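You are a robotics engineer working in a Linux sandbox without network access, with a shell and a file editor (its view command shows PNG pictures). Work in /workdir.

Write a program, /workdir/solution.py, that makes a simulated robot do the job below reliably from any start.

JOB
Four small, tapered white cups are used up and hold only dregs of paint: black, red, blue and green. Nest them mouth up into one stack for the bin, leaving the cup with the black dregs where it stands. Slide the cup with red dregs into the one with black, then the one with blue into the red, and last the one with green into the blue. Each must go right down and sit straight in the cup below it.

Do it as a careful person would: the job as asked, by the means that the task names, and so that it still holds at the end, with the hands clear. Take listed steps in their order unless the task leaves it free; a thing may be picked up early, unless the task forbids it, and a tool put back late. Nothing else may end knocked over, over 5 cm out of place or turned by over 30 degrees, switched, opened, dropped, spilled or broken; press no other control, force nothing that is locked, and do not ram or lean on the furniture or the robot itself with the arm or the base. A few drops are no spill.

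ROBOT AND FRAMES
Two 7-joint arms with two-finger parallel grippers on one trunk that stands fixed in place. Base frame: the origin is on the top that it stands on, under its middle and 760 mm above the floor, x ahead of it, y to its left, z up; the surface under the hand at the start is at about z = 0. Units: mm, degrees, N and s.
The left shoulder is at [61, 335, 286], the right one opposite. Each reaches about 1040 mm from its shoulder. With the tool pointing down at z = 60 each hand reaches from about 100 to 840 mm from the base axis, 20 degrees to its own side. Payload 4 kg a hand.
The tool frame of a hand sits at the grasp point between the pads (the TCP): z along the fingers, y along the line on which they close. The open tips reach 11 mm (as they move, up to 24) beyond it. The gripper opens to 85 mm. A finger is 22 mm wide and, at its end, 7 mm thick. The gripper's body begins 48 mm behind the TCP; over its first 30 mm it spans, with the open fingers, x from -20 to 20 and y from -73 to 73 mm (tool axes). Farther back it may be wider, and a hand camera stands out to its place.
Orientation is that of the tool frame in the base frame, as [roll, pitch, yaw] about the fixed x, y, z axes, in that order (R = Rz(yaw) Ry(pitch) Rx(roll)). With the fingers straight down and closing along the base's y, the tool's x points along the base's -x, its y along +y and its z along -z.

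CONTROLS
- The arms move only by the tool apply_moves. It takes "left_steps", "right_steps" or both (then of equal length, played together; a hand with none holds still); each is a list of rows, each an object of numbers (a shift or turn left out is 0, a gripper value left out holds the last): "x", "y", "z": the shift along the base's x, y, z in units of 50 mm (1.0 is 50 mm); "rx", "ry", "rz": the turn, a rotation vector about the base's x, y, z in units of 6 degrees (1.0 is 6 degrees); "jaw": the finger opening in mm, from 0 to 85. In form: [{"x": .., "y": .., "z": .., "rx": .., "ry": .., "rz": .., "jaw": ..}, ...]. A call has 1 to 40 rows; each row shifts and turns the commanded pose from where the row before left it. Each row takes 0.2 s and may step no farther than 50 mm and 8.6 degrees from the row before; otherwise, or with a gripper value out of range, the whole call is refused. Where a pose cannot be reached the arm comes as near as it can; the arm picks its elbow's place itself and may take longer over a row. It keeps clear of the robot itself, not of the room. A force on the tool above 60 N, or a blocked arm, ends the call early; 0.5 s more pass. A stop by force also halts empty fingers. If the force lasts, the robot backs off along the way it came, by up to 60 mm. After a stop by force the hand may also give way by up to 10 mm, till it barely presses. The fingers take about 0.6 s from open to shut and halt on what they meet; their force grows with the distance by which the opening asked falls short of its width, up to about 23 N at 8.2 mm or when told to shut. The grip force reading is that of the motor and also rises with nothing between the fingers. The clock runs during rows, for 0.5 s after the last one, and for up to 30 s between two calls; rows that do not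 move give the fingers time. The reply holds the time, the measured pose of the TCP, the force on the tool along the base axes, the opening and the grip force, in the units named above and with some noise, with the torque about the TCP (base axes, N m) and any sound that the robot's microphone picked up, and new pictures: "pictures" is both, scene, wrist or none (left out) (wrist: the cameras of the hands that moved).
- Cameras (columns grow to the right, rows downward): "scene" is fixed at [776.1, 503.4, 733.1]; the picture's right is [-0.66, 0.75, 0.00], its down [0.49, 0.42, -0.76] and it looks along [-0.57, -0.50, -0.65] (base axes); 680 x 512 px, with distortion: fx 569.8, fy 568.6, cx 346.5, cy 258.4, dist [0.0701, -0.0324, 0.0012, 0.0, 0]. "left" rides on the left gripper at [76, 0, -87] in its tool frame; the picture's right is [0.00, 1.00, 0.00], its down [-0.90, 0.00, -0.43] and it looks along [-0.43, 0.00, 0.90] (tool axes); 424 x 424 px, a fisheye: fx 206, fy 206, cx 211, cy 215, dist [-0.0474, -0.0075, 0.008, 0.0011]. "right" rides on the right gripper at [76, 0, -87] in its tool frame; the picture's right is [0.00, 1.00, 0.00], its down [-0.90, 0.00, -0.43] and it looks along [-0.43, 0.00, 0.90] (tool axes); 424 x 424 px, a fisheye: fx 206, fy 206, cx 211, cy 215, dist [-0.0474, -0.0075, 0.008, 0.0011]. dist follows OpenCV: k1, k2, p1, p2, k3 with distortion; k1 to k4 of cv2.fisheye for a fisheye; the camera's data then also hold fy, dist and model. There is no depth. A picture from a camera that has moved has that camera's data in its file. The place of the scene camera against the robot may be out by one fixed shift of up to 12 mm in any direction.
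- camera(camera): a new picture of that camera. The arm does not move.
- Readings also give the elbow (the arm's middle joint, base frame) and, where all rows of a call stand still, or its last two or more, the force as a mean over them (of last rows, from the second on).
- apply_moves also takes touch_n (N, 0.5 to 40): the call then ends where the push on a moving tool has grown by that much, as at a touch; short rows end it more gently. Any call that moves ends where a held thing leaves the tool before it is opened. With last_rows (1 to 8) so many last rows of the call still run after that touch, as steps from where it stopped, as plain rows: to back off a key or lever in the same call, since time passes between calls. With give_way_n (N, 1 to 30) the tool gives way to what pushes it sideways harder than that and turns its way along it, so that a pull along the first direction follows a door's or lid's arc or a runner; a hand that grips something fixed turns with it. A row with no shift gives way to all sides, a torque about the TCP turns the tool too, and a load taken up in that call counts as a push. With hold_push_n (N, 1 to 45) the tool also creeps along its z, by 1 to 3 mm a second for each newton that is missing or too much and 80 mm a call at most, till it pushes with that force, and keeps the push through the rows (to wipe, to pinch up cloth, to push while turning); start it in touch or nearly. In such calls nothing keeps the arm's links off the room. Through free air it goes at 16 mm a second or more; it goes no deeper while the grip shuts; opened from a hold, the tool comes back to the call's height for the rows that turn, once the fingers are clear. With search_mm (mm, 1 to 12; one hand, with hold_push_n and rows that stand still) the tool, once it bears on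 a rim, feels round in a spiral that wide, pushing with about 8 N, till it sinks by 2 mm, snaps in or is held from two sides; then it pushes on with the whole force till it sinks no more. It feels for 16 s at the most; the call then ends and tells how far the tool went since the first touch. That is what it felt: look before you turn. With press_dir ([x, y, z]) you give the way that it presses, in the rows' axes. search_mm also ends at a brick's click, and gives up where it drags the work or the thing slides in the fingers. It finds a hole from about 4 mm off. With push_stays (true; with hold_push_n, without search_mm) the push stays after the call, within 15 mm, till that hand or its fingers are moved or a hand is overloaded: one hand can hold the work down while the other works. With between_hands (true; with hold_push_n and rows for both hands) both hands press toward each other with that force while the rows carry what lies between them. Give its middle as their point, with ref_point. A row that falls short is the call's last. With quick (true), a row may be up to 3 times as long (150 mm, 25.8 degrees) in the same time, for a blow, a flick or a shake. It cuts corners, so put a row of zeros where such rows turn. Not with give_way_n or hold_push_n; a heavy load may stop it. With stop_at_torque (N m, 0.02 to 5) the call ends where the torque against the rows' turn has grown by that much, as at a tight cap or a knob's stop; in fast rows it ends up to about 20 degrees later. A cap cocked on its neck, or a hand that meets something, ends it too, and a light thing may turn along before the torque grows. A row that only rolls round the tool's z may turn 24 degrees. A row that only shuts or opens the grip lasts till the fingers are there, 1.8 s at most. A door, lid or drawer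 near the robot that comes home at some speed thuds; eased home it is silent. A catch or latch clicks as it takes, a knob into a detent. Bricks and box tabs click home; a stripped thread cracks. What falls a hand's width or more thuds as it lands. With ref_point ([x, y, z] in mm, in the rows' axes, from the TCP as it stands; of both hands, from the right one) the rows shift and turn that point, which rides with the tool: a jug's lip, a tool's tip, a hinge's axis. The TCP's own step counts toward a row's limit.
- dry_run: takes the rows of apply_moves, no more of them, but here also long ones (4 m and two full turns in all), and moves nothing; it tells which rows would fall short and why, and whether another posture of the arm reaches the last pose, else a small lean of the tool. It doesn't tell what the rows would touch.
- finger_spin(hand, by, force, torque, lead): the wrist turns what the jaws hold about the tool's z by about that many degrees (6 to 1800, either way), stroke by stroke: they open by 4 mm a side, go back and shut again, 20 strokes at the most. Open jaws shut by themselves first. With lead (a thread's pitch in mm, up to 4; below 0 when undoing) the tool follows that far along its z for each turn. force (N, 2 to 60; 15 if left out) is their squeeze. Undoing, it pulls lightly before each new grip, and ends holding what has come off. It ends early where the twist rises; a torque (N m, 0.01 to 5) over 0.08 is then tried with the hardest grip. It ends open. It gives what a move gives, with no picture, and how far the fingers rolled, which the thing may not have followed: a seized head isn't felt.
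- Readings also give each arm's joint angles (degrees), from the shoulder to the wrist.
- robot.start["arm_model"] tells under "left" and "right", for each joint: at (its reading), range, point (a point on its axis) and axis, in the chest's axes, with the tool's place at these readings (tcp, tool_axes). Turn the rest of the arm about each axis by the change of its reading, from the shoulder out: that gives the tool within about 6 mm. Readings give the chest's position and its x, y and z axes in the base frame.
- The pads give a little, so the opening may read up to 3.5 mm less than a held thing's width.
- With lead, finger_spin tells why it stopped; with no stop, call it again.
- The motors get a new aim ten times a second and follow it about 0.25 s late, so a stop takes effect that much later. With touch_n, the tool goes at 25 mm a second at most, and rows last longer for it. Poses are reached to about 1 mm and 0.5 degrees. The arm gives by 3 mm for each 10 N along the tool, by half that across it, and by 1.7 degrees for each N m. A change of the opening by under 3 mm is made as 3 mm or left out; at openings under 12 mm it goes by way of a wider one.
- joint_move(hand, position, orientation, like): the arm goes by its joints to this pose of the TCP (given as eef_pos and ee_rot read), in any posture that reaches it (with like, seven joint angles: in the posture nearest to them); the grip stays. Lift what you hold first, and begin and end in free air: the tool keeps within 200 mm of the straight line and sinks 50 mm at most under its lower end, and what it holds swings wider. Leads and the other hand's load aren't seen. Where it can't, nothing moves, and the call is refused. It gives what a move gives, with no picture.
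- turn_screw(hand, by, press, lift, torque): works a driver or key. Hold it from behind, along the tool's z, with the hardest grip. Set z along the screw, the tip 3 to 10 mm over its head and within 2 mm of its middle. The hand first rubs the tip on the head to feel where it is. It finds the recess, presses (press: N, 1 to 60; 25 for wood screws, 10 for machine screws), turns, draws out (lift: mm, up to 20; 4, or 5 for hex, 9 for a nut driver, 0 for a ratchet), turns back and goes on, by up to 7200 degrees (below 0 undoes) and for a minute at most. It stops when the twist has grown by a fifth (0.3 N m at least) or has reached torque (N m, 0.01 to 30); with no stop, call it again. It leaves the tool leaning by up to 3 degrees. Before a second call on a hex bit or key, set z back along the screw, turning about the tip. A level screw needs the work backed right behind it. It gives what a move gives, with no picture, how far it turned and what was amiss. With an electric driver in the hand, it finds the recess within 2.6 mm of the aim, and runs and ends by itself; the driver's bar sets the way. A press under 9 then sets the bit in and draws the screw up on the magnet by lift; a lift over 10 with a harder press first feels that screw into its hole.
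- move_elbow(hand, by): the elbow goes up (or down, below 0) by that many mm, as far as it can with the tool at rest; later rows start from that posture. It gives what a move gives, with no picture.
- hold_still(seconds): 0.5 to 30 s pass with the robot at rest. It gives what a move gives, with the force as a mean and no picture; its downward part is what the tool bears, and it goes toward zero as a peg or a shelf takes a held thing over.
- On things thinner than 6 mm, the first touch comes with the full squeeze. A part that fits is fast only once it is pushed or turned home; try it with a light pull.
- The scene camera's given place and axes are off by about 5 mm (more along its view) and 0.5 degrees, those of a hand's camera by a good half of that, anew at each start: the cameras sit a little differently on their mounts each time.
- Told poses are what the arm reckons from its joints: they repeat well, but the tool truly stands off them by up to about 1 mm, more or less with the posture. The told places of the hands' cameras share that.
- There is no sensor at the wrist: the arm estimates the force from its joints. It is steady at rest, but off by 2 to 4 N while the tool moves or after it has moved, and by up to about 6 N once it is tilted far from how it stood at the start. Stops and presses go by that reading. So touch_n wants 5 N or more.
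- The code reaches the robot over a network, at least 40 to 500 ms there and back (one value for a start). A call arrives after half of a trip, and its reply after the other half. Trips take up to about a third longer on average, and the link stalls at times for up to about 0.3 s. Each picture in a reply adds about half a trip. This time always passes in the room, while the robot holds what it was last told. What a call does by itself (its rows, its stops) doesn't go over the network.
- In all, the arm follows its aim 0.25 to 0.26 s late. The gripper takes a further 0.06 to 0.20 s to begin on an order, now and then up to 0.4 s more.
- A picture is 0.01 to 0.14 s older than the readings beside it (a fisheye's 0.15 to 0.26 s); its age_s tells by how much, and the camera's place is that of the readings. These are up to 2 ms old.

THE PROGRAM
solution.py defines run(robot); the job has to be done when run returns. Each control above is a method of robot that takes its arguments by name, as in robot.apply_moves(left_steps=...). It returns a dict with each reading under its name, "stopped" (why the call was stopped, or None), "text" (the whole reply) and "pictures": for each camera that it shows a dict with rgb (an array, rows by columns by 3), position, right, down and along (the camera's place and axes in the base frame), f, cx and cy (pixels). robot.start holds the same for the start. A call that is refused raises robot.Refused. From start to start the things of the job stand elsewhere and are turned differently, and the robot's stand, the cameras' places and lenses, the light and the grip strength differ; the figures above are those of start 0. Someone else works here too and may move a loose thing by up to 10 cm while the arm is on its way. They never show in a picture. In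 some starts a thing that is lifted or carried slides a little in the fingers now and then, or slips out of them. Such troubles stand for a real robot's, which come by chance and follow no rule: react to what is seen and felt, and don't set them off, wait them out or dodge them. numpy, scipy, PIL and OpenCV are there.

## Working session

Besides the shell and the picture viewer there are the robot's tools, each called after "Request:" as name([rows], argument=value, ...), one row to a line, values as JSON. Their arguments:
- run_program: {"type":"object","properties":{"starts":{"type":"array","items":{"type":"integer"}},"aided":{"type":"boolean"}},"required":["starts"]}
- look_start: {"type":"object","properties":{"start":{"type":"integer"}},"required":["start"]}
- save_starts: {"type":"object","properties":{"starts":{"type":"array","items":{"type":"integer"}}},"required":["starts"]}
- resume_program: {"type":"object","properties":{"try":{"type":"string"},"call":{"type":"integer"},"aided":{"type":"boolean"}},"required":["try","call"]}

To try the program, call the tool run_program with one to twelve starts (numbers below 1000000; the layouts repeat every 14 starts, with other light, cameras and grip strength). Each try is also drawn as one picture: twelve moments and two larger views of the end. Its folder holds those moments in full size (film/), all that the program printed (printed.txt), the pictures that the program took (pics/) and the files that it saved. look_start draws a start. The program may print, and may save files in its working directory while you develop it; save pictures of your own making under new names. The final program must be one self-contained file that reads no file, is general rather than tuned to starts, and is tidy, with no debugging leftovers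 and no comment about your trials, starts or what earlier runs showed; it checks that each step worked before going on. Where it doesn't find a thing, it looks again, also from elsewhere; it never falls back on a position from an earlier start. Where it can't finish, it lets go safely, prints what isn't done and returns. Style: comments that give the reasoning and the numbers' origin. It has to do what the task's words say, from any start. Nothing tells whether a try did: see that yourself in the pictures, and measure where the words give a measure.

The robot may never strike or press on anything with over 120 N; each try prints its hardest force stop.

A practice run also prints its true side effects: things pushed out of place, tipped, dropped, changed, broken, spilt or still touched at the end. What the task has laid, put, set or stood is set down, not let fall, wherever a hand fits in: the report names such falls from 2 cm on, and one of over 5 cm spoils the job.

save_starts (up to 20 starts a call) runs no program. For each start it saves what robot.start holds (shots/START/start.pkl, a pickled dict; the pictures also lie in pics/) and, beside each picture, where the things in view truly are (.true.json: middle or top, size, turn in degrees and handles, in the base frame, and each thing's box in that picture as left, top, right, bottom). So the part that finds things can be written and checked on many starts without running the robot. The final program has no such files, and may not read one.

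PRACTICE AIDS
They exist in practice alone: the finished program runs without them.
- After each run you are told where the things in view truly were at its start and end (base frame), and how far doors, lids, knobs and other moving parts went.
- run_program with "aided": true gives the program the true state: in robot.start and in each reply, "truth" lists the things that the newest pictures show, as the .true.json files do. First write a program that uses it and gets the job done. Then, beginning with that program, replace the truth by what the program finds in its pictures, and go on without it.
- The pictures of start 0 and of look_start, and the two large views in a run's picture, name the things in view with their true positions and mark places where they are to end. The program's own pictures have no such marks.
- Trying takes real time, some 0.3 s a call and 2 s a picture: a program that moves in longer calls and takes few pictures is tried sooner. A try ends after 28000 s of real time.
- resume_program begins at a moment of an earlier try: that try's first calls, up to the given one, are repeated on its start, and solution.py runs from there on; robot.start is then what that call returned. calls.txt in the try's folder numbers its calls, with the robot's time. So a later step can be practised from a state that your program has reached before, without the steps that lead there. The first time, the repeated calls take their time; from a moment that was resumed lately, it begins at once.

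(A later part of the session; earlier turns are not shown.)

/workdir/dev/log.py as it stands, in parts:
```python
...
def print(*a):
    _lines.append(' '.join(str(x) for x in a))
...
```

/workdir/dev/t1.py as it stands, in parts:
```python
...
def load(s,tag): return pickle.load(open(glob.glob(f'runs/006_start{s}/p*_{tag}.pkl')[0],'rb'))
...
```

```bash
cd /workdir && ls && ls dev runs | head -80 && cat dev/vision.py
```

```text
dev
pics
runs
shots
solution.py
start0
dev:
a.png
aided.py
b.png
base.py
ctl.py
list.py
log.py
m0.png
m1.png
m2.png
m3.png
mont.py
t1.py
v0.py
v1.py
vision.py

runs:
002_start0
003_start0
004_start0
005_start0
006_start1
006_start2
006_start3
006_start4
007_start1
008_start1
008_start11
009_start1
010_start10
010_start5
010_start8
import cv2
import numpy as np
from scipy.optimize import least_squares
from scipy.spatial.transform import Rotation

UP = np.array([0.0, 0.0, 1.0])

# The cups, as measured in the pictures and between the fingers (mm).
HEIGHT = 58.0        # foot to top of the rim
BEAD = 57.0          # foot to the middle of the rolled rim, the bright ring that is seen
RIM_R = 27.2         # radius of that ring
DREGS_Z = 6.0        # foot to the surface of the paint
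DREGS_R = 18.0


def unit(v):
    return v / np.linalg.norm(v, axis=-1, keepdims=True)


def plane_axes(axis):
    """Two unit vectors square to axis and to each other."""
    a = unit(np.cross([0.0, 1.0, 0.0] if abs(axis[1]) < 0.9 else [1.0, 0.0, 0.0], axis))
    return a, np.cross(axis, a)


def spokes(axis, n):
    """n unit vectors round axis."""
    a, b = plane_axes(axis)
    t = np.arange(n) * 2 * np.pi / n
    return np.outer(np.cos(t), a) + np.outer(np.sin(t), b)


class View:
    """A fisheye picture with its camera; mount is the camera's shift and turn on its mount."""

    def __init__(self, picture, mount):
        self.picture = picture
        told = np.array([picture["right"], picture["down"], picture["along"]], float)
        self.eye = np.array(picture["position"], float) + mount[:3] @ told
        self.axes = Rotation.from_rotvec(mount[3:], degrees=True).as_matrix() @ told

    def pixels(self, points):
        """Where points of the base frame show, and whether they lie in the lit circle."""
        p = self.picture
        q = (np.asarray(points, float) - self.eye) @ self.axes.T
        r = np.hypot(q[..., 0], q[..., 1]) + 1e-9
        t = np.arctan2(r, q[..., 2])
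        scale = t * np.polyval([*p["dist"][::-1], 1.0], t * t) / r
        uv = np.stack([p["f"] * scale * q[..., 0] + p["cx"], p["fy"] * scale * q[..., 1] + p["cy"]], -1)
        size = np.array(p["rgb"].shape[1::-1])
        return uv, (t < 1.05) & (uv > 1).all(-1) & (uv < size - 2).all(-1)

    def colours(self, points):
        """The picture's RGB at points (an array of shape (rows, columns, 3)); NaN outside it."""
        uv, inside = self.pixels(points)
        rgb = cv2.remap(self.picture["rgb"].astype(np.float32), uv.astype(np.float32), None, cv2.INTER_CUBIC)
        rgb[~inside] = np.nan
        return rgb

    def greys(self, points):
        return self.colours(points).mean(-1)

    def onto(self, points, origin, axis):
        """Slides points along their lines of sight onto a plane."""
        rays = points - self.eye
        return self.eye + rays * (((origin - self.eye) @ axis) / (rays @ axis))[..., None]

    def mm_per_pixel(self, point):
        return np.linalg.norm(point - self.eye) / self.picture["f"]


def bright_line(inner, crest, outer, white):
    """How much crest looks like a thin bright line. A plain edge has one bright side, so the weaker side counts most."""
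    rise, fall = crest - inner, crest - outer
    line = 0.75 * np.minimum(rise, fall) + 0.25 * np.minimum(np.maximum(rise, fall), 0.15 * white)
    return np.nan_to_num(np.where(crest > 0.6 * white, line / white, 0.0))


def trace_rim(view, centre, axis, reach, hidden=None):
    """Finds the rim along 72 spokes, as the sharpest bright line within reach of where it is expected.

    Returns the points (on the expected plane), their spokes and the line's contrast, 0 where unseen.
    """
    step = 0.25
    gap = int(round(max(1.6, 1.6 * view.mm_per_pixel(centre)) / step))
    offsets = np.arange(-int(reach / step) - gap, int(reach / step) + gap + 1) * step
    fan = spokes(axis, 216)
    points = centre + fan[:, None] * (RIM_R + offsets)[None, :, None]
    grey = view.greys(points)
    if hidden is not None:
        grey[hidden(points)] = np.nan
    grey = np.roll(grey, 1, 0).reshape(72, 3, -1).mean(1)
    grey = cv2.GaussianBlur(grey, (7, 1), 1.5)
    crest, inner, outer = grey[:, gap:-gap], grey[:, :-2 * gap], grey[:, 2 * gap:]
    white = np.nanpercentile(crest, 80) if np.isfinite(crest).any() else 255.0
    line = bright_line(inner, crest, outer, white)
    best = line.argmax(1)
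    fan = fan[::3]
    contrast = line.max(1) * (best > 0) * (best < line.shape[1] - 1)
    return centre + fan * (RIM_R + offsets[gap:-gap][best])[:, None], fan, contrast


def fit_rim(view, centre, axis=UP, reach=6.0, hidden=None, free_radius=True):
    """Fits the rim's circle on a known plane: (centre, radius, share of the circle seen on it)."""
    a, b = plane_axes(axis)
    centre, radius, share = np.array(centre, float), RIM_R, 0.0
    near = max(0.7, 0.6 * view.mm_per_pixel(centre))
    for width in (reach, 3.0, 2.5):
        points, fan, contrast = trace_rim(view, centre, axis, width, hidden)
        weight = np.clip(contrast / 0.03, 0, 1)
        offset = np.linalg.norm(points - centre, axis=1) - RIM_R
        design = np.c_[fan @ a, fan @ b, np.ones(len(fan))]
        stiff = np.diag([1e-3, 1e-3, 0.5 if free_radius else 30.0])
        # Start from the shift that most spokes agree with, so that stains cannot pull the fit.
        grid = np.arange(-width, width + 0.1, 0.5)
        trial = np.array([(x, y, 0.0) for x in grid for y in grid])
        votes = np.exp(-((offset - trial @ design.T) / (1.5 * near)) ** 2) @ weight
        fit = trial[votes.argmax()]
        for _ in range(6):
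            w = weight * np.clip(1 - ((offset - design @ fit) / (2.5 * near)) ** 2, 0, 1) ** 2
            fit = np.linalg.solve(design.T @ (design * w[:, None]) + stiff, design.T @ (w * offset))
        centre, radius = centre + fit[0] * a + fit[1] * b, RIM_R + fit[2]
        share = np.mean((np.abs(offset - design @ fit) < near) & (contrast > 0.012))
    return centre, radius, share


def dregs_colour(view, rim, axis=UP):
    """Names the paint seen through the mouth at rim: a colour, "none", or None if the floor is hidden."""
    floor = rim - axis * (BEAD - DREGS_Z)
    disc = floor + spokes(axis, 36)[:, None] * (np.sqrt(np.linspace(0.02, 0.75, 14)) * DREGS_R)[None, :, None]
    margin = 2.5 + 1.5 * view.mm_per_pixel(rim)
    seen = np.linalg.norm(view.onto(disc, rim, axis) - rim, axis=-1) < RIM_R - margin
    paint = view.colours(disc)[seen]
    paint = paint[np.isfinite(paint).all(-1)]
    if len(paint) < 25:
        return None
    # The white rim takes out the camera's colour cast and brightness.
    ring = view.colours(rim + spokes(axis, 72)[None] * RIM_R)[0]
    r, g, b = np.median(paint, 0) / np.nanpercentile(ring, 70, axis=0)
    if r > 1.7 * max(g, b) and r > 0.15:
        return "red"
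    if b > 1.35 * max(r, g) and b > 0.12:
        return "blue"
    if g > 1.25 * max(r, b) and g > 0.1:
        return "green"
    return "black" if max(r, g, b) < 0.2 else "none"


def ring_candidates(view, z, most=10):
    """Places on the plane at height z where the picture best resembles a rim."""
    cell = 1.5
    steps = np.arange(-1.0, 1.0, cell / min(1.1 * (view.eye[2] - z), 340.0))
    steps = (np.arange(len(steps)) - len(steps) // 2) * cell
    plane = np.stack([*np.meshgrid(view.eye[0] + steps, view.eye[1] + steps, indexing="ij"),
                      np.full((len(steps),) * 2, z)], -1)
    grey = cv2.GaussianBlur(view.greys(plane), (3, 3), 0.5)
    white = np.nanpercentile(grey, 70)
    gap = max(2.5, 1.9 * view.mm_per_pixel(plane[len(steps) // 2, len(steps) // 2]))

    def shifted(image, v):
        move = np.float32([[1, 0, -v[1] / cell], [0, 1, -v[0] / cell]])
        return cv2.warpAffine(image, move, image.shape, borderValue=np.nan)

    score = np.zeros_like(grey)
    for spoke in spokes(UP, 32):
        line = bright_line(shifted(grey, -gap * spoke), grey, shifted(grey, gap * spoke), white)
        line = np.clip(line / 0.05, 0, 1).astype(np.float32)
        # The ring may look a little larger or smaller than it is.
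        score += np.nan_to_num(np.fmax.reduce([shifted(line, spoke * (RIM_R + d)) for d in (-1.0, 0.3, 1.6)])) / 32
    peaks = np.argwhere((score == cv2.dilate(score, np.ones((15, 15), np.uint8))) & (score > 0.25))
    peaks = sorted(peaks, key=lambda p: -score[tuple(p)])[:most]
    return [plane[tuple(p)] for p in peaks]


def fit_mount(sightings):
    """The camera's shift and turn on its mount, from rims sighted as (name, picture, pixel) in several poses."""
    names = sorted({name for name, *_ in sightings})
    guess = {name: rim for name, _, rim in sightings}
    seen_at = [View(picture, np.zeros(6)).pixels(rim)[0] for _, picture, rim in sightings]
    spread = np.array([3.0, 3.0, 4.0, 0.3, 0.3, 0.3])

    def misses(x):
        rims = {name: guess[name] + [*x[6 + 2 * i:8 + 2 * i], 0.0] for i, name in enumerate(names)}
        off = [View(picture, x[:6]).pixels(rims[name])[0] - uv for (name, picture, _), uv in zip(sightings, seen_at)]
        return np.r_[np.concatenate(off) / 0.4, x[:6] / spread]

    return least_squares(misses, np.zeros(6 + 2 * len(names)), loss="soft_l1", f_scale=2.0).x[:6]
```

```bash
cd /workdir && cat dev/ctl.py && cat dev/log.py && cat dev/mont.py
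```

```text
ORDER = ("black", "red", "blue", "green")
PITCH = 24.5
LEAN = 7.0
PINCH_R = 23.3
PINCH_DEPTH = 14.0
TIP = 24.0
JAW_READY = 22.0
SHOULDER = {"left": np.array([61.0, 335.0, 286.0]), "right": np.array([61.0, -335.0, 286.0])}
HAND = np.array([(0, s * y, z, r) for s in (-1, 1) for y, z, r in
                 ((13, 14, 12), (18, -3, 14), (27, -22, 20), (37, -42, 21), (46, -61, 21))]
                + [(0, 0, -88, 45), (76, 0, -87, 28), (-50, 0, -105, 32), (0, 0, -150, 48), (60, 0, -165, 45),
                   (0, 0, -220, 48)], float)


class Trouble(Exception):
    pass


def turn(axis, degrees):
    return Rotation.from_rotvec(np.asarray(axis, float) * degrees, degrees=True).as_matrix()


def facing(heading):
    return turn(UP, heading) @ np.diag([1.0, -1.0, -1.0])


def heading_of(rot):
    return np.degrees(np.arctan2(rot[1, 0], rot[0, 0]))


def pinch_pose(rim, heading, side):
    level = facing(heading)
    out = side * level[:, 1]
    rot = turn(np.cross(UP, out), LEAN) @ level
    return rim + (HEIGHT - BEAD) * UP + PINCH_R * out + (PINCH_DEPTH - TIP) * rot[:, 2], rot


def plate_gap(points):
    d = np.abs(points - [-24.0, 0.0, 0.0]) - [97.0, 29.0, 100.0]
    return np.linalg.norm(np.maximum(d, 0), axis=-1) + np.minimum(d.max(-1), 0)


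def pillar_gap(points, xy, radius, top):
    side, over = np.linalg.norm(points[:, :2] - xy, axis=1) - radius, points[:, 2] - top
    return np.hypot(np.maximum(side, 0), np.maximum(over, 0)) + np.minimum(np.maximum(side, over), 0)


def clearance(pos, rot, rims):
    c = pos + HAND[:, :3] @ rot.T
    gaps = [plate_gap(c), pillar_gap(c, [0, 0], 48, 45), c[:, 2] + 10,
            np.hypot(c[:, 0] + 5 + 0.25 * (c[:, 2] - 100), c[:, 1]) - 22]
    gaps += [pillar_gap(c, s[:2], 55, 340) for s in SHOULDER.values()]
    gaps += [pillar_gap(c, rim[:2], RIM_R + 1, rim[2] + 1) for rim in rims]
    return (np.min(gaps, 0) - HAND[:, 3]).min()


def in_reach(side, pos, rot):
    wrist = pos - 310.0 * rot[:, 2] - SHOULDER[side]
    twist = (heading_of(rot) - np.degrees(np.arctan2(wrist[1], wrist[0])) + 180) % 360 - 180
    return 262 < np.linalg.norm(wrist) < 705 and abs(twist) < 140


class Arm:
    def __init__(self, robot, side):
        self.robot, self.side, self.reply = robot, side, robot.start
        self.mount = None
        self.pos, self.rot = self.measured()

    def reading(self, name):
        return self.reply[f"{self.side}_{name}"]

    def measured(self):
        return (np.array(self.reading("eef_pos"), float),
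                Rotation.from_euler("xyz", self.reading("ee_rot"), degrees=True).as_matrix())

    def play(self, rows, **options):
        self.reply = self.robot.apply_moves(**{f"{self.side}_steps": rows}, **options)
        if self.reply["stopped"]:
            self.pos, self.rot = self.measured()
        return self.reply["stopped"]

    def move(self, pos, rot=None, speed=150.0, jaw=None, **options):
        pos, rot = np.array(pos, float), self.rot if rot is None else rot
        shift, spin = pos - self.pos, Rotation.from_matrix(rot @ self.rot.T).as_rotvec(degrees=True)
        count = int(max(np.ceil(np.linalg.norm(shift) / (0.2 * speed)), np.ceil(np.linalg.norm(spin) / 8.0), 1))
        row = dict(zip(("x", "y", "z", "rx", "ry", "rz"), map(float, np.r_[shift / 50, spin / 6] / count)))
        if jaw is not None:
            row["jaw"] = jaw
        self.pos, self.rot = pos, rot
        rows = [row] * count + [{}]
        for first in range(0, len(rows), 40):
            if self.play(rows[first:first + 40], **options):
                break
        return self.reply["stopped"]

    def jaws(self, opening):
        self.play([{"jaw": opening}, {}])

    def look(self):
        picture = self.robot.camera(camera=self.side)["pictures"][self.side]
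        return View(picture, np.zeros(6) if self.mount is None else self.mount)


class Job:
    def __init__(self, robot):
        self.robot = robot
        self.arms = {side: Arm(robot, side) for side in SHOULDER}
        self.arm = self.arms["right"]
        self.rims = {}
        self.stack = ["black"]

    def sight(self, view, z=BEAD):
        found = {}
        for guess in ring_candidates(view, z):
            rim, radius, share = fit_rim(view, guess, reach=4.0)
            colour = dregs_colour(view, rim)
            if share > 0.55 and colour in ORDER:
                found.setdefault(colour, rim)
        return found

    def wake(self):
        arm = self.arm
        other = self.arms["left" if arm.side == "right" else "right"]
        other.move([420, np.sign(SHOULDER[other.side][1]) * 400, 340])
        if abs(heading_of(arm.rot)) > 135:
            way = -np.sign(arm.reading("joint angles")[6] * self.robot.start["arm_model"][arm.side]["axis"][6][2])
            arm.move([420, arm.pos[1], 340], facing(180 + way * 90))
        sightings = []
        for pos, heading in (([150, 0, 310], 0), ([170, 60, 210], -60), ([170, -60, 210], 60)):
            arm.move(pos, facing(heading), jaw=85)
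            view = arm.look()
            sightings += [(c, view.picture, rim) for c, rim in self.sight(view).items()]
        arm.mount = fit_mount(sightings)
        print("mount", arm.mount.round(2))
        for colour, picture, rim in sightings:
            self.rims[colour] = fit_rim(View(picture, arm.mount), rim, reach=9)[0]
        print(self.rims)

    def survey(self):
        arm = self.arm
        arm.move([*arm.pos[:2], 220])
        arm.move([150, 0, 310], facing(0), jaw=85)
        view = arm.look()
        top = self.stack[-1]
        found = {c: r for c, r in self.sight(view).items() if c not in self.stack}
        found.update({c: r for c, r in self.sight(view, self.rims[top][2]).items() if c == top})
        print("survey", found)
        self.rims.update(found)

    def nest(self, colour):
        arm, below = self.arm, self.stack[-1]
        rim = self.rims[colour]
        others = [r for c, r in self.rims.items() if c != colour]

        def merit(choice):
            pos, rot = pinch_pose(rim, *choice)
            there = pinch_pose(self.rims[below] + PITCH * UP, *choice)
            if not (in_reach(arm.side, pos, rot) and in_reach(arm.side, *there)):
                return -1e3
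            return min(clearance(pos, rot, others), clearance(*there, []), 25) - 0.05 * abs(choice[0])
        choice = max(((h, s) for h in range(-90, 91, 10) for s in (-1, 1)), key=merit)
        print(colour, choice, merit(choice))
        pos, rot = pinch_pose(rim, *choice)
        safe = max(r[2] for r in self.rims.values()) + 50
        arm.move([*arm.pos[:2], max(safe, arm.pos[2])])
        arm.move([*pos[:2], max(safe, 135)], rot, jaw=JAW_READY)
        for _ in range(2):
            arm.move(pos - 30 * rot[:, 2])
            view = arm.look()
            seen, radius, share = fit_rim(view, rim, reach=8)
            print("hover", seen.round(1), radius.round(1), share.round(2), dregs_colour(view, seen))
            if share < 0.45:
                raise Trouble("not there")
            rim, moved = seen, np.linalg.norm(seen - rim)
            pos, rot = pinch_pose(rim, *choice)
            if moved < 2.5:
                break
        arm.move(pos - 30 * rot[:, 2])
        if arm.move(pos, touch_n=7):
            print("touch on the way down", arm.reply["stopped"])
        arm.jaws(0)
        print("pinch", arm.reading("opening"), arm.reading("gripper_force"), arm.reading("force"))
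        if not 3 < arm.reading("opening") < 10:
            arm.jaws(JAW_READY)
            raise Trouble("missed")
        p, r = arm.measured()
        held = (rim - p) @ r

        def check(tag):
            view = arm.look()
            p, r = arm.measured()
            seen, radius, share = fit_rim(view, p + r @ held)
            print(tag, ((seen - p) @ r - held).round(1), radius.round(1), share.round(2), arm.reading("opening"))
            if arm.reading("opening") < 3:
                self.robot.camera(camera="scene")
                raise Trouble("lost")
            return view, seen
        check("gripped")
        away = np.zeros(3)
        near = np.array([np.clip(rim[0], -121, 73), np.clip(rim[1], -29, 29), rim[2]])
        gap = np.linalg.norm(rim - near)
        if gap < 40:
            away = unit(rim - near) * (40 - gap)
            arm.move(arm.pos + 6 * UP, speed=50)
            arm.move(arm.pos + away, speed=50)
        lower = self.rims[below]
        z = pos[2] + lower[2] + 13
        print(arm.move([*arm.pos[:2], z], speed=100))
        check("lifted")
        print(arm.move([*(pos + lower - rim)[:2], z], speed=100))
        view, seen = check("over")

        def hidden(points):
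            return np.any([np.linalg.norm(view.onto(points, seen - d * UP, UP) - seen + d * UP, axis=-1)
                           < RIM_R + 3 - 0.15 * d for d in np.linspace(0, BEAD, 8)], 0)
        target, radius, share = fit_rim(view, lower, hidden=hidden, free_radius=False)
        print("target", target.round(1), radius.round(1), share.round(2), "off", (target - seen).round(1))
        if share < 0.25:
            raise Trouble("no stack")
        arm.move(arm.pos + [*(target - seen)[:2], 0], speed=50)
        hang = seen[2] - arm.measured()[0][2]
        stop = arm.move([*arm.pos[:2], lower[2] + 17 - hang], speed=20, touch_n=6)
        print("touch", arm.measured()[0][2] + hang - lower[2], arm.reading("force"), bool(stop))
        arm.move(arm.pos - 3 * UP, speed=10)
        top = arm.measured()[0][2] + hang
        print("push", top - lower[2], arm.reading("force"))
        arm.jaws(JAW_READY)
        goal = arm.pos - 40 * arm.rot[:, 2]
        if arm.move(goal, speed=60):
            arm.move(goal, speed=60)
        self.stack.append(colour)
        self.rims[below] = target
        self.rims[colour] = np.array([*target[:2], top])
        arm.move(self.rims[colour] + [-76, 0, 70], facing(0), jaw=85)
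        view = arm.look()
        seen, radius, share = fit_rim(view, self.rims[colour])
        print("done", seen.round(1), (seen - self.rims[colour]).round(1), radius.round(1), share.round(2), dregs_colour(view, seen))
        self.rims[colour] = seen


def run(robot):
    job = Job(robot)
    job.wake()
    for colour in ORDER[1:]:
        for _ in range(3):
            try:
                job.nest(colour)
                break
            except Trouble as trouble:
                print("TROUBLE", trouble)
                if job.arm.reading("opening") < 10:
                    job.arm.move(job.arm.pos + [0, 0, 30])
                    robot.camera(camera=job.arm.side)
                    if job.arm.reading("opening") > 3:
                        return
                job.survey()
    job.arm.move(job.arm.pos + [60, 0, 60])


# ---- development logging ----
import pickle as _pk, builtins as _bi
_run = run
_lines = []
def print(*a):
    _lines.append(' '.join(str(x) for x in a))
class _Spy:
    def __init__(s, r):
        s._r, s.start, s.Refused, s.n, s.k, s.last, s.prev = r, r.start, r.Refused, 0, 0, r.start, None
    def _note(s, r):
        s.k += 1
        if r.get('truth'):
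            c = [(tuple(int(v) for v in t['centre']), t['tilt'], int(t['yaw'])) for t in r['truth'] if t['name'] in ('small cup', 'black paint cup')]
            if c != s.prev: _lines.append('      #%d T %s' % (s.k, c))
            s.prev = c
        if r.get('stopped'): _lines.append('      #%d STOP %s' % (s.k, r['stopped'][:90]))
        snd = [l for l in r['text'].split('\n') if 'sound' in l.lower()]
        if snd: _lines.append('      #%d SOUND %s' % (s.k, snd))
    def camera(s, camera):
        r = s._r.camera(camera=camera); s.n += 1; s._note(r)
        _pk.dump(dict(pic=r['pictures'][camera], truth=r.get('truth'), hand=camera, call=s.k, last={k: v for k, v in s.last.items() if k not in ('pictures', 'truth')}), open('p%02d_%s.pkl' % (s.n, camera), 'wb'))
        _lines.append('      #%d pic %d' % (s.k, s.n))
        return r
    def __getattr__(s, name):
        f = getattr(s._r, name)
        def g(**kw):
            r = f(**kw); s._note(r)
            if name != 'dry_run': s.last = r
            return r
        return g
def run(robot):
    np.set_printoptions(suppress=True, precision=1, linewidth=200)
    try:
        _run(_Spy(robot))
    finally:
        open('log.txt', 'w').write('\n'.join(_lines) + '\n')
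import sys,pickle,numpy as np,cv2
out=sys.argv[1]; sc=float(sys.argv[2]); nc=int(sys.argv[3]); ims=[]
for f in sys.argv[4:]:
    im=pickle.load(open(f,'rb'))['pic']['rgb'][:,:,::-1] if f.endswith('pkl') else cv2.imread(f)
    im=cv2.resize(im,None,fx=sc,fy=sc,interpolation=cv2.INTER_CUBIC)
    cv2.putText(im,f.split('/')[-1][:24],(3,14),0,0.5,(0,255,255),1); ims.append(im)
H=max(i.shape[0] for i in ims);W=max(i.shape[1] for i in ims)
nr=-(-len(ims)//nc); M=np.zeros((H*nr,W*nc,3),np.uint8)
for k,i in enumerate(ims): M[k//nc*H:k//nc*H+i.shape[0],k%nc*W:k%nc*W+i.shape[1]]=i
cv2.imwrite(out,M)
```

```bash
cd /workdir && cat runs/010_start8/log.txt; echo ------; ls runs/010_start8 runs/010_start8/film
```

```text
      #1 T [((229, -104, 29), 0, 82), ((186, -2, 29), 0, 175), ((193, 153, 29), 0, -42), ((99, 22, 29), 0, -3)]
      #4 pic 1
      #6 pic 2
      #8 pic 3
mount [ 0.5  1.4  1.9 -0.  -0.  -0. ]
{'black': array([187.3,  -2.3,  57. ]), 'blue': array([195.7, 150.9,  57. ]), 'red': array([ 229.3, -104.3,   57. ]), 'green': array([102. ,  22.4,  57. ])}
red (0, -1) 25.0
      #12 pic 4
hover [ 229.4 -104.1   57. ] 27.8 0.67 red
      #15 T [((229, -105, 29), 1, 83), ((186, -2, 29), 0, 175), ((193, 153, 29), 0, -42), ((99, 22, 29), 0, -3)]
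pinch 6.0 33.5 [1.2, 0.7, 0.6]
      #16 pic 5
gripped [0.8 0.3 0. ] 27.8 0.53 6.0
      #17 T [((229, -105, 99), 1, 83), ((186, -2, 29), 0, 175), ((193, 153, 29), 0, -42), ((99, 22, 29), 0, -3)]
None
      #18 pic 6
lifted [1.2 0.  0. ] 27.5 0.49 6.0
      #19 T [((187, -3, 98), 1, 89), ((186, -2, 29), 0, 175), ((193, 153, 29), 0, -42), ((99, 22, 29), 0, -3)]
None
      #20 pic 7
over [2.4 0.6 0.1] 27.7 0.54 6.0
target [187.9  -1.9  57. ] 27.3 0.5 off [ -1.6   1.  -69.5]
      #21 T [((186, -2, 99), 1, 89), ((186, -2, 29), 0, 175), ((193, 153, 29), 0, -42), ((99, 22, 29), 0, -3)]
      #22 T [((185, -2, 56), 1, 89), ((185, -2, 29), 1, 174), ((193, 153, 29), 0, -42), ((99, 22, 29), 0, -3)]
      #22 STOP stopped in row 13 (right hand): the force on the tool changed by as much as was asked; the
touch 26.00008188474969 [-0.9, -2.8, 1.7] True
push 25.700081884749693 [-1.0, -2.4, 7.9]
      #24 T [((185, -2, 56), 0, 88), ((185, -2, 29), 0, 174), ((193, 153, 29), 0, -42), ((99, 22, 29), 0, -3)]
      #27 pic 8
done [186.   -2.2  82.7] [-1.9 -0.3  0. ] 27.1 0.97 red
blue (0, -1) 25.0
      #31 pic 9
hover [194.4 152.6  57. ] 27.2 0.6 blue
      #34 T [((185, -2, 56), 0, 88), ((185, -2, 29), 0, 174), ((194, 152, 29), 1, -38), ((99, 22, 29), 0, -3)]
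pinch 6.0 33.5 [0.5, -0.9, 0.3]
      #35 pic 10
gripped [1.2 0.3 0. ] 27.5 0.51 6.0
      #36 T [((185, -2, 56), 0, 88), ((185, -2, 29), 0, 174), ((195, 152, 125), 1, -38), ((99, 22, 29), 0, -3)]
None
      #37 pic 11
lifted [ 1.4 -0.1 -0. ] 27.2 0.51 6.0
      #38 T [((185, -2, 56), 0, 88), ((185, -2, 29), 0, 174), ((187, -3, 125), 1, -38), ((99, 22, 29), 0, -3)]
None
      #39 pic 12
over [1.  0.5 0.1] 28.1 0.49 6.0
target [185.9  -1.5  82.7] 27.3 0.5 off [ -1.7   2.  -70. ]
      #40 T [((185, -2, 56), 0, 88), ((185, -2, 29), 0, 174), ((185, 0, 125), 1, -38), ((99, 22, 29), 0, -3)]
      #41 T [((185, -1, 55), 0, 89), ((185, -1, 29), 0, 174), ((185, -1, 82), 1, -38), ((99, 22, 29), 0, -3)]
      #41 STOP stopped in row 14 (right hand): the force on the tool changed by as much as was asked; the
touch 26.500174917729353 [0.4, -0.7, 1.0] True
      #42 T [((185, 0, 55), 0, 89), ((185, -1, 29), 0, 174), ((185, -1, 81), 1, -38), ((99, 22, 29), 0, -3)]
push 26.200174917729356 [0.4, 0.0, 5.5]
      #43 T [((185, -1, 55), 0, 89), ((185, -1, 29), 0, 174), ((185, -1, 82), 1, -38), ((99, 22, 29), 0, -3)]
      #46 pic 13
done [186.6  -1.9 108.9] [ 0.7 -0.4  0. ] 27.0 1.0 blue
green (0, -1) 8.960976403230475
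      #50 pic 14
hover [100.5  21.9  57. ] 27.1 0.56 green
      #53 T [((185, -1, 55), 0, 89), ((185, -1, 29), 0, 174), ((185, -1, 82), 1, -38), ((100, 22, 29), 1, 0)]
pinch 5.6 33.6 [-1.1, 0.7, 2.5]
      #54 pic 15
gripped [2.2 1.5 0.2] 27.3 0.39 5.6
      #55 T [((185, -1, 55), 0, 89), ((185, -1, 29), 0, 174), ((185, -1, 82), 1, -38), ((100, 22, 35), 1, 0)]
      #56 T [((185, -1, 55), 0, 89), ((185, -1, 29), 0, 174), ((185, -1, 82), 1, -38), ((112, 22, 35), 1, 0)]
      #57 T [((185, -1, 55), 0, 89), ((185, -1, 29), 0, 174), ((185, -1, 82), 1, -38), ((113, 22, 147), 1, 0)]
None
      #58 T [((185, -1, 55), 0, 89), ((185, -1, 29), 0, 174), ((185, -1, 82), 1, -38), ((112, 22, 147), 1, 0)]
      #58 pic 16
lifted [ 4.3 -0.1 -0. ] 26.3 0.62 5.6
      #59 T [((185, -1, 55), 0, 89), ((185, -1, 29), 0, 174), ((185, -1, 82), 1, -38), ((187, -3, 141), 1, 0)]
None
      #60 pic 17
over [ 7.  -1.7 -0.2] 25.4 0.56 5.6
target [186.9  -0.6 108.9] 27.3 0.33 off [ -7.   -0.7 -69.4]
      #61 T [((185, -1, 55), 0, 89), ((185, -1, 29), 0, 174), ((185, -1, 82), 1, -38), ((179, -3, 141), 1, 0)]
      #62 T [((185, -1, 55), 0, 89), ((185, -1, 29), 0, 174), ((185, -1, 80), 0, -38), ((179, -4, 138), 2, 0)]
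      #62 STOP stopped in row 3 (right hand): the force on the tool changed by as much as was asked; the 
touch 64.69974319752097 [0.8, 0.1, -1.7] True
      #63 T [((185, -1, 55), 1, 90), ((185, -1, 29), 0, 174), ((185, -1, 79), 1, -38), ((178, -4, 137), 2, 0)]
push 63.699743197520974 [0.6, -0.9, 1.7]
      #64 T [((181, -8, 26), 83, 105), ((206, -1, 23), 83, 133), ((158, -14, 29), 83, -67), ((79, -22, 49), 31, 23)]
      #65 T [((237, -2, 26), 83, 106), ((262, 5, 22), 83, 135), ((214, -10, 29), 83, -66), ((70, -23, 30), 3, 20)]
      #66 T [((237, -3, 26), 83, 106), ((262, 5, 22), 83, 135), ((213, -10, 28), 83, -66), ((71, -24, 29), 0, 20)]
      #67 pic 18
done [182.7  -3.1 172.6] [-4.3 -2.6  0. ] 26.7 0.26 none
------
runs/010_start8:
calls.txt
film
film.png
log.txt
p01_right.pkl
p02_right.pkl
p03_right.pkl
p04_right.pkl
p05_right.pkl
p06_right.pkl
p07_right.pkl
p08_right.pkl
p09_right.pkl
p10_right.pkl
p11_right.pkl
p12_right.pkl
p13_right.pkl
p14_right.pkl
p15_right.pkl
p16_right.pkl
p17_right.pkl
p18_right.pkl
pics
printed.txt
solution.py

runs/010_start8/film:
00_0s.png
01_5s.png
02_17s.png
03_24s.png
04_35s.png
05_41s.png
06_53s.png
07_58s.png
08_70s.png
09_76s.png
10_87s.png
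11_87s.png
```

```bash
cd /workdir && cat runs/010_start10/log.txt; echo ------; ls runs/010_start10
```

```text
      #1 T [((222, -233, 29), 0, -39), ((207, -23, 29), 0, 107), ((188, 111, 29), 0, -91), ((130, 20, 29), 0, -90)]
      #4 pic 1
      #6 pic 2
      #8 pic 3
mount [-3.9 -0.8  0.7 -0.2  0.1  0.1]
{'blue': array([187.8, 109.8,  57. ]), 'green': array([129.8,  19.5,  57. ]), 'black': array([206.3, -23.9,  57. ]), 'red': array([ 221.3, -235.5,   57. ])}
red (-40, -1) 23.0
      #12 pic 4
hover [ 221.1 -231.8   57. ] 28.2 0.68 red
      #14 pic 5
hover [ 221.2 -231.9   57. ] 28.1 0.68 red
      #17 T [((222, -233, 29), 1, -41), ((207, -23, 29), 0, 107), ((188, 111, 29), 0, -91), ((130, 20, 29), 0, -90)]
pinch 5.6 21.0 [-0.6, 0.4, 2.2]
      #18 pic 6
gripped [-1.3 -0.3 -0. ] 28.6 0.68 5.6
      #19 T [((222, -233, 93), 1, -40), ((207, -23, 29), 0, 107), ((188, 111, 29), 0, -91), ((130, 20, 29), 0, -90)]
None
      #20 T [((221, -233, 93), 1, -40), ((207, -23, 29), 0, 107), ((188, 111, 29), 0, -91), ((130, 20, 29), 0, -90)]
      #20 pic 7
lifted [ 3.  -1.9 -0.2] 27.0 0.67 5.6
      #21 T [((206, -25, 89), 1, -40), ((207, -23, 29), 0, 107), ((188, 111, 29), 0, -91), ((130, 20, 29), 0, -90)]
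None
      #22 T [((205, -25, 89), 1, -40), ((207, -23, 29), 0, 107), ((188, 111, 29), 0, -91), ((130, 20, 29), 0, -90)]
      #22 pic 8
over [ 5.1 -2.4 -0.3] 27.2 0.35 5.6
target [207.4 -22.8  57. ] 27.3 0.39 off [ -3.6   2.2 -70.1]
      #23 T [((202, -23, 89), 1, -40), ((207, -23, 29), 0, 107), ((188, 111, 29), 0, -91), ((130, 20, 29), 0, -90)]
      #24 T [((200, -25, 70), 6, -40), ((202, -24, 31), 7, 109), ((188, 111, 29), 0, -91), ((130, 20, 29), 0, -90)]
      #24 STOP stopped in row 8 (right hand): the force on the tool changed by as much as was asked; the 
touch 48.58487272821982 [-1.3, -0.9, -0.2] True
      #25 T [((199, -25, 67), 6, -40), ((197, -26, 29), 0, 109), ((188, 111, 29), 0, -91), ((130, 20, 29), 0, -90)]
push 44.88487272821983 [-1.0, -0.9, 0.4]
      #26 T [((198, -26, 56), 0, -42), ((198, -26, 29), 0, 109), ((188, 111, 29), 0, -91), ((130, 20, 29), 0, -90)]
      #29 pic 9
done [199.3 -27.4 101.9] [-8.  -4.7  0. ] 26.0 0.38 red
blue (0, -1) 25.0
      #33 pic 10
hover [187.1 111.2  57. ] 27.3 0.62 blue
      #36 T [((198, -26, 56), 0, -42), ((198, -26, 29), 0, 109), ((187, 111, 29), 1, -95), ((130, 20, 29), 0, -90)]
pinch 6.0 20.6 [0.6, -0.1, 3.5]
      #37 pic 11
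gripped [-1.8 -0.4 -0. ] 27.6 0.64 6.0
      #38 T [((198, -26, 56), 0, -42), ((198, -26, 29), 0, 109), ((187, 111, 144), 1, -95), ((130, 20, 29), 0, -90)]
None
      #39 pic 12
lifted [-1.  -0.6 -0.1] 27.2 0.51 6.0
      #40 T [((198, -26, 56), 0, -42), ((198, -26, 29), 0, 109), ((199, -27, 143), 1, -95), ((130, 20, 29), 0, -90)]
None
      #41 pic 13
over [-1.4 -0.2 -0. ] 28.1 0.62 6.0
target [202.3 -22.3 101.9] 27.1 0.29 off [  4.1   4.9 -69.5]
      #42 T [((198, -26, 56), 0, -42), ((198, -26, 29), 0, 109), ((204, -22, 143), 1, -95), ((130, 20, 29), 0, -90)]
      #43 T [((197, -26, 54), 0, -42), ((197, -26, 29), 0, 110), ((204, -22, 112), 1, -95), ((130, 20, 29), 0, -90)]
      #43 STOP stopped in row 11 (right hand): the force on the tool changed by as much as was asked; the
touch 37.872373306898524 [0.1, -0.3, 2.8] True
      #44 T [((197, -26, 53), 0, -42), ((197, -26, 29), 0, 110), ((204, -22, 110), 1, -94), ((130, 20, 29), 0, -90)]
push 36.872373306898524 [0.8, -0.3, 5.2]
      #45 T [((197, -27, 53), 0, -42), ((197, -27, 29), 0, 110), ((202, -23, 110), 7, -98), ((130, 20, 29), 0, -90)]
      #46 T [((197, -27, 53), 0, -42), ((197, -27, 29), 0, 110), ((191, -31, 98), 35, -89), ((130, 20, 29), 0, -90)]
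      #48 pic 14
done [202.9 -29.6 138.8] [ 0.7 -7.2  0. ] 27.2 0.14 none
green (0, -1) 25.0
      #52 pic 15
hover [129.3  19.1  57. ] 28.0 0.54 green
      #55 T [((197, -27, 53), 0, -42), ((197, -27, 29), 0, 110), ((191, -31, 98), 35, -89), ((130, 19, 29), 1, -92)]
pinch 6.0 21.0 [0.6, -0.6, 1.6]
      #56 pic 16
gripped [-0.5  1.6  0.2] 27.9 0.53 6.0
      #57 T [((197, -27, 53), 0, -42), ((197, -27, 29), 0, 110), ((191, -31, 98), 35, -89), ((129, 19, 181), 1, -92)]
None
      #58 pic 17
lifted [0.2 0.5 0.1] 27.7 0.51 6.0
      #59 T [((197, -27, 53), 0, -42), ((197, -27, 29), 0, 110), ((191, -31, 98), 35, -89), ((203, -30, 181), 1, -92)]
None
      #60 pic 18
over [-1.3  0.6  0.1] 28.3 0.64 6.0
target [208.4 -24.8 138.8] 27.2 0.22 off [  7.8   5.6 -70.3]
TROUBLE no stack
      #61 T [((197, -27, 53), 0, -42), ((197, -27, 29), 0, 110), ((191, -31, 98), 35, -89), ((202, -30, 212), 1, -92)]
      #62 T [((197, -27, 53), 0, -42), ((197, -27, 29), 0, 110), ((191, -31, 98), 35, -89), ((202, -30, 211), 1, -92)]
      #62 pic 19
------
calls.txt
film
film.png
log.txt
p01_right.pkl
p02_right.pkl
p03_right.pkl
p04_right.pkl
p05_right.pkl
p06_right.pkl
p07_right.pkl
p08_right.pkl
p09_right.pkl
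p10_right.pkl
p11_right.pkl
p12_right.pkl
p13_right.pkl
p14_right.pkl
p15_right.pkl
p16_right.pkl
p17_right.pkl
p18_right.pkl
p19_right.pkl
pics
printed.txt
solution.py
```

```bash
cd /workdir && python3 dev/mont.py dev/m0.png 1.2 3 runs/010_start8/p15_right.pkl runs/010_start8/p16_right.pkl runs/010_start8/p17_right.pkl runs/010_start10/p06_right.pkl runs/010_start10/p07_right.pkl runs/010_start10/p08_right.pkl
```

```text
(no output)
```

View /workdir/dev/m0.png

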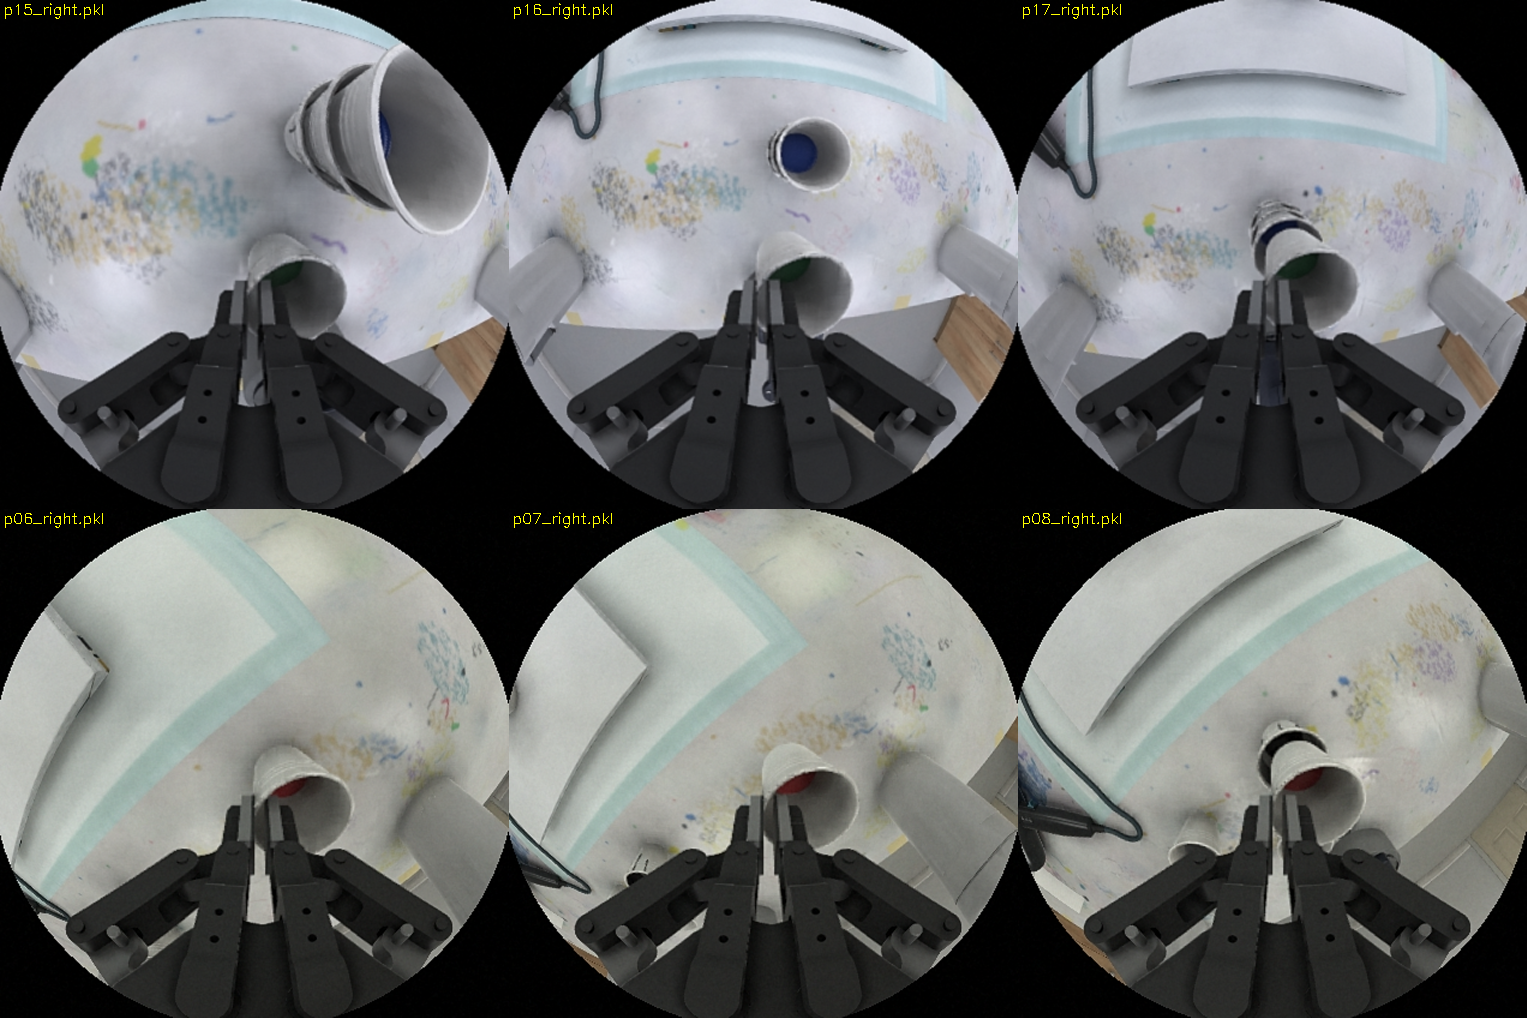

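```bash
cd /workdir && python3 - <<'E'
import pickle
d=pickle.load(open('runs/010_start8/p17_right.pkl','rb'))
print([t for t in d['truth'] if 'cup' in t['name']][3])
print({k:v for k,v in d['last'].items() if k!='text'})
print({k:v for k,v in d['pic'].items() if k!='rgb'})
E
cat runs/010_start8/printed.txt | head; cat runs/010_start8/calls.txt | tail -12 | cut -c1-200; cat runs/010_start5/log.txt | grep -v '#' 
```

```text
{'name': 'small cup', 'centre': [187.0, -3.0, 141.0], 'size': [54.0, 52.0, 58.0], 'yaw': 0.0, 'tilt': 1, 'foot_top_z': [112.0, 171.0]}
{'stopped': None, 't': 77.4, 'left_eef_pos': [419.8, 400.4, 340.1], 'left_ee_rot': [-179.9, 0.1, 180.0], 'left_force': [0.8, 0.8, -0.8], 'left_moment': [-0.2, 0.07, -0.06], 'left_opening': 85.3, 'left_gripper_force': 0.1, 'left_joint angles': [-66.0, 23.7, -79.0, 90.5, 23.2, 85.0, 165.9], 'left_elbow': [116.9, 482.9, 673.9], 'right_eef_pos': [186.4, 22.6, 189.9], 'right_ee_rot': [173.2, -0.1, 0.0], 'right_force': [-1.3, -0.4, 1.0], 'right_moment': [-0.03, -0.13, -0.02], 'right_opening': 5.6, 'right_gripper_force': 33.0, 'right_joint angles': [80.0, 21.1, 10.8, 104.3, -1.6, 61.3, -68.8], 'right_elbow': [91.9, -181.0, 677.8], "right joints allow a turn about the tool's z of": [140.0, -320.0], 'chest position': [0.0, 0.1, 285.8], 'chest axes': [[1.0, 0.0, 0.0], [0.0, 1.0, 0.0], [0.0, 0.0, 1.0]]}
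{'position': array([263.5,  32.8, 275.3]), 'right': array([-0.002 , -0.9929,  0.1188]), 'down': array([-0.9039,  0.0526,  0.4245]), 'along': array([-0.4278, -0.1065, -0.8976]), 'f': 206.0, 'cx': 211.0, 'cy': 215.0, 'fy': 206.0, 'dist': array([-0.0474, -0.0075,  0.008 ,  0.0011]), 'model': 'fisheye', 'age_s': 0.226}
57 75.7 s apply_moves
58 75.8 s camera
59 77.4 s apply_moves
60 77.5 s camera
61 78.6 s apply_moves
62 79.8 s apply_moves
63 81.0 s apply_moves
64 82.2 s apply_moves
65 83.8 s apply_moves
66 85.2 s apply_moves
67 85.3 s camera
68 86.7 s apply_moves
mount [ 0.1  4.1  5.6  0.1 -0.4 -0.1]
{'blue': array([237.5, 163.4,  57. ]), 'black': array([201.5,  39.4,  57. ]), 'green': array([121.2,  56.6,  57. ]), 'red': array([ 229.8, -129.9,   57. ])}
red (0, -1) 25.0
hover [ 228.2 -128.8   57. ] 28.0 0.68 red
pinch 6.0 30.3 [0.3, 0.8, -0.5]
gripped [-2.7 -0.1 -0. ] 28.3 0.51 6.0
None
lifted [-3.  -0.3 -0.1] 28.6 0.56 6.0
None
over [-2.4  0.6  0.1] 28.7 0.51 6.0
target [201.3  39.7  57. ] 27.4 0.43 off [  2.8   0.3 -70.3]
touch 26.54126608428595 [1.6, -0.6, 1.1] True
push 25.941266084285957 [1.3, -0.7, 6.8]
done [203.7  40.7  82.9] [2.3 0.9 0. ] 27.6 1.0 red
blue (0, -1) 25.0
hover [236.5 162.8  57. ] 27.7 0.62 blue
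pinch 6.0 30.1 [-0.8, -0.1, -0.2]
gripped [-2.  -0.6 -0.1] 28.0 0.5 6.0
None
lifted [-1.9 -1.  -0.1] 28.2 0.56 6.0
None
over [ 0.2 -1.2 -0.1] 27.8 0.53 5.6
target [202.6  41.   82.9] 27.3 0.43 off [ -2.1  -1.2 -70.7]
touch 30.416472409877613 [1.1, 0.6, 0.3] True
push 29.816472409877605 [0.8, 0.5, 5.5]
done [202.   40.2 112.8] [-0.6 -0.8  0. ] 27.0 0.99 blue
green (10, -1) 24.5
hover [120.   55.7  57. ] 27.9 0.74 green
pinch 6.0 30.2 [-1.0, 1.1, 1.8]
gripped [-1.  -0.2 -0. ] 27.9 0.43 6.0
None
lifted [-1.  -0.7 -0.1] 28.2 0.47 6.0
None
over [-1.8 -0.5 -0.1] 28.5 0.54 6.0
target [202.2  41.1 112.8] 27.3 0.47 off [  1.7   1.1 -69.6]
touch 22.899204544206412 [0.4, 0.1, 0.8] True
push 22.499204544206435 [0.2, 0.3, 5.6]
done [204.4  42.5 135.3] [2.2 1.4 0. ] 27.6 0.96 green
```

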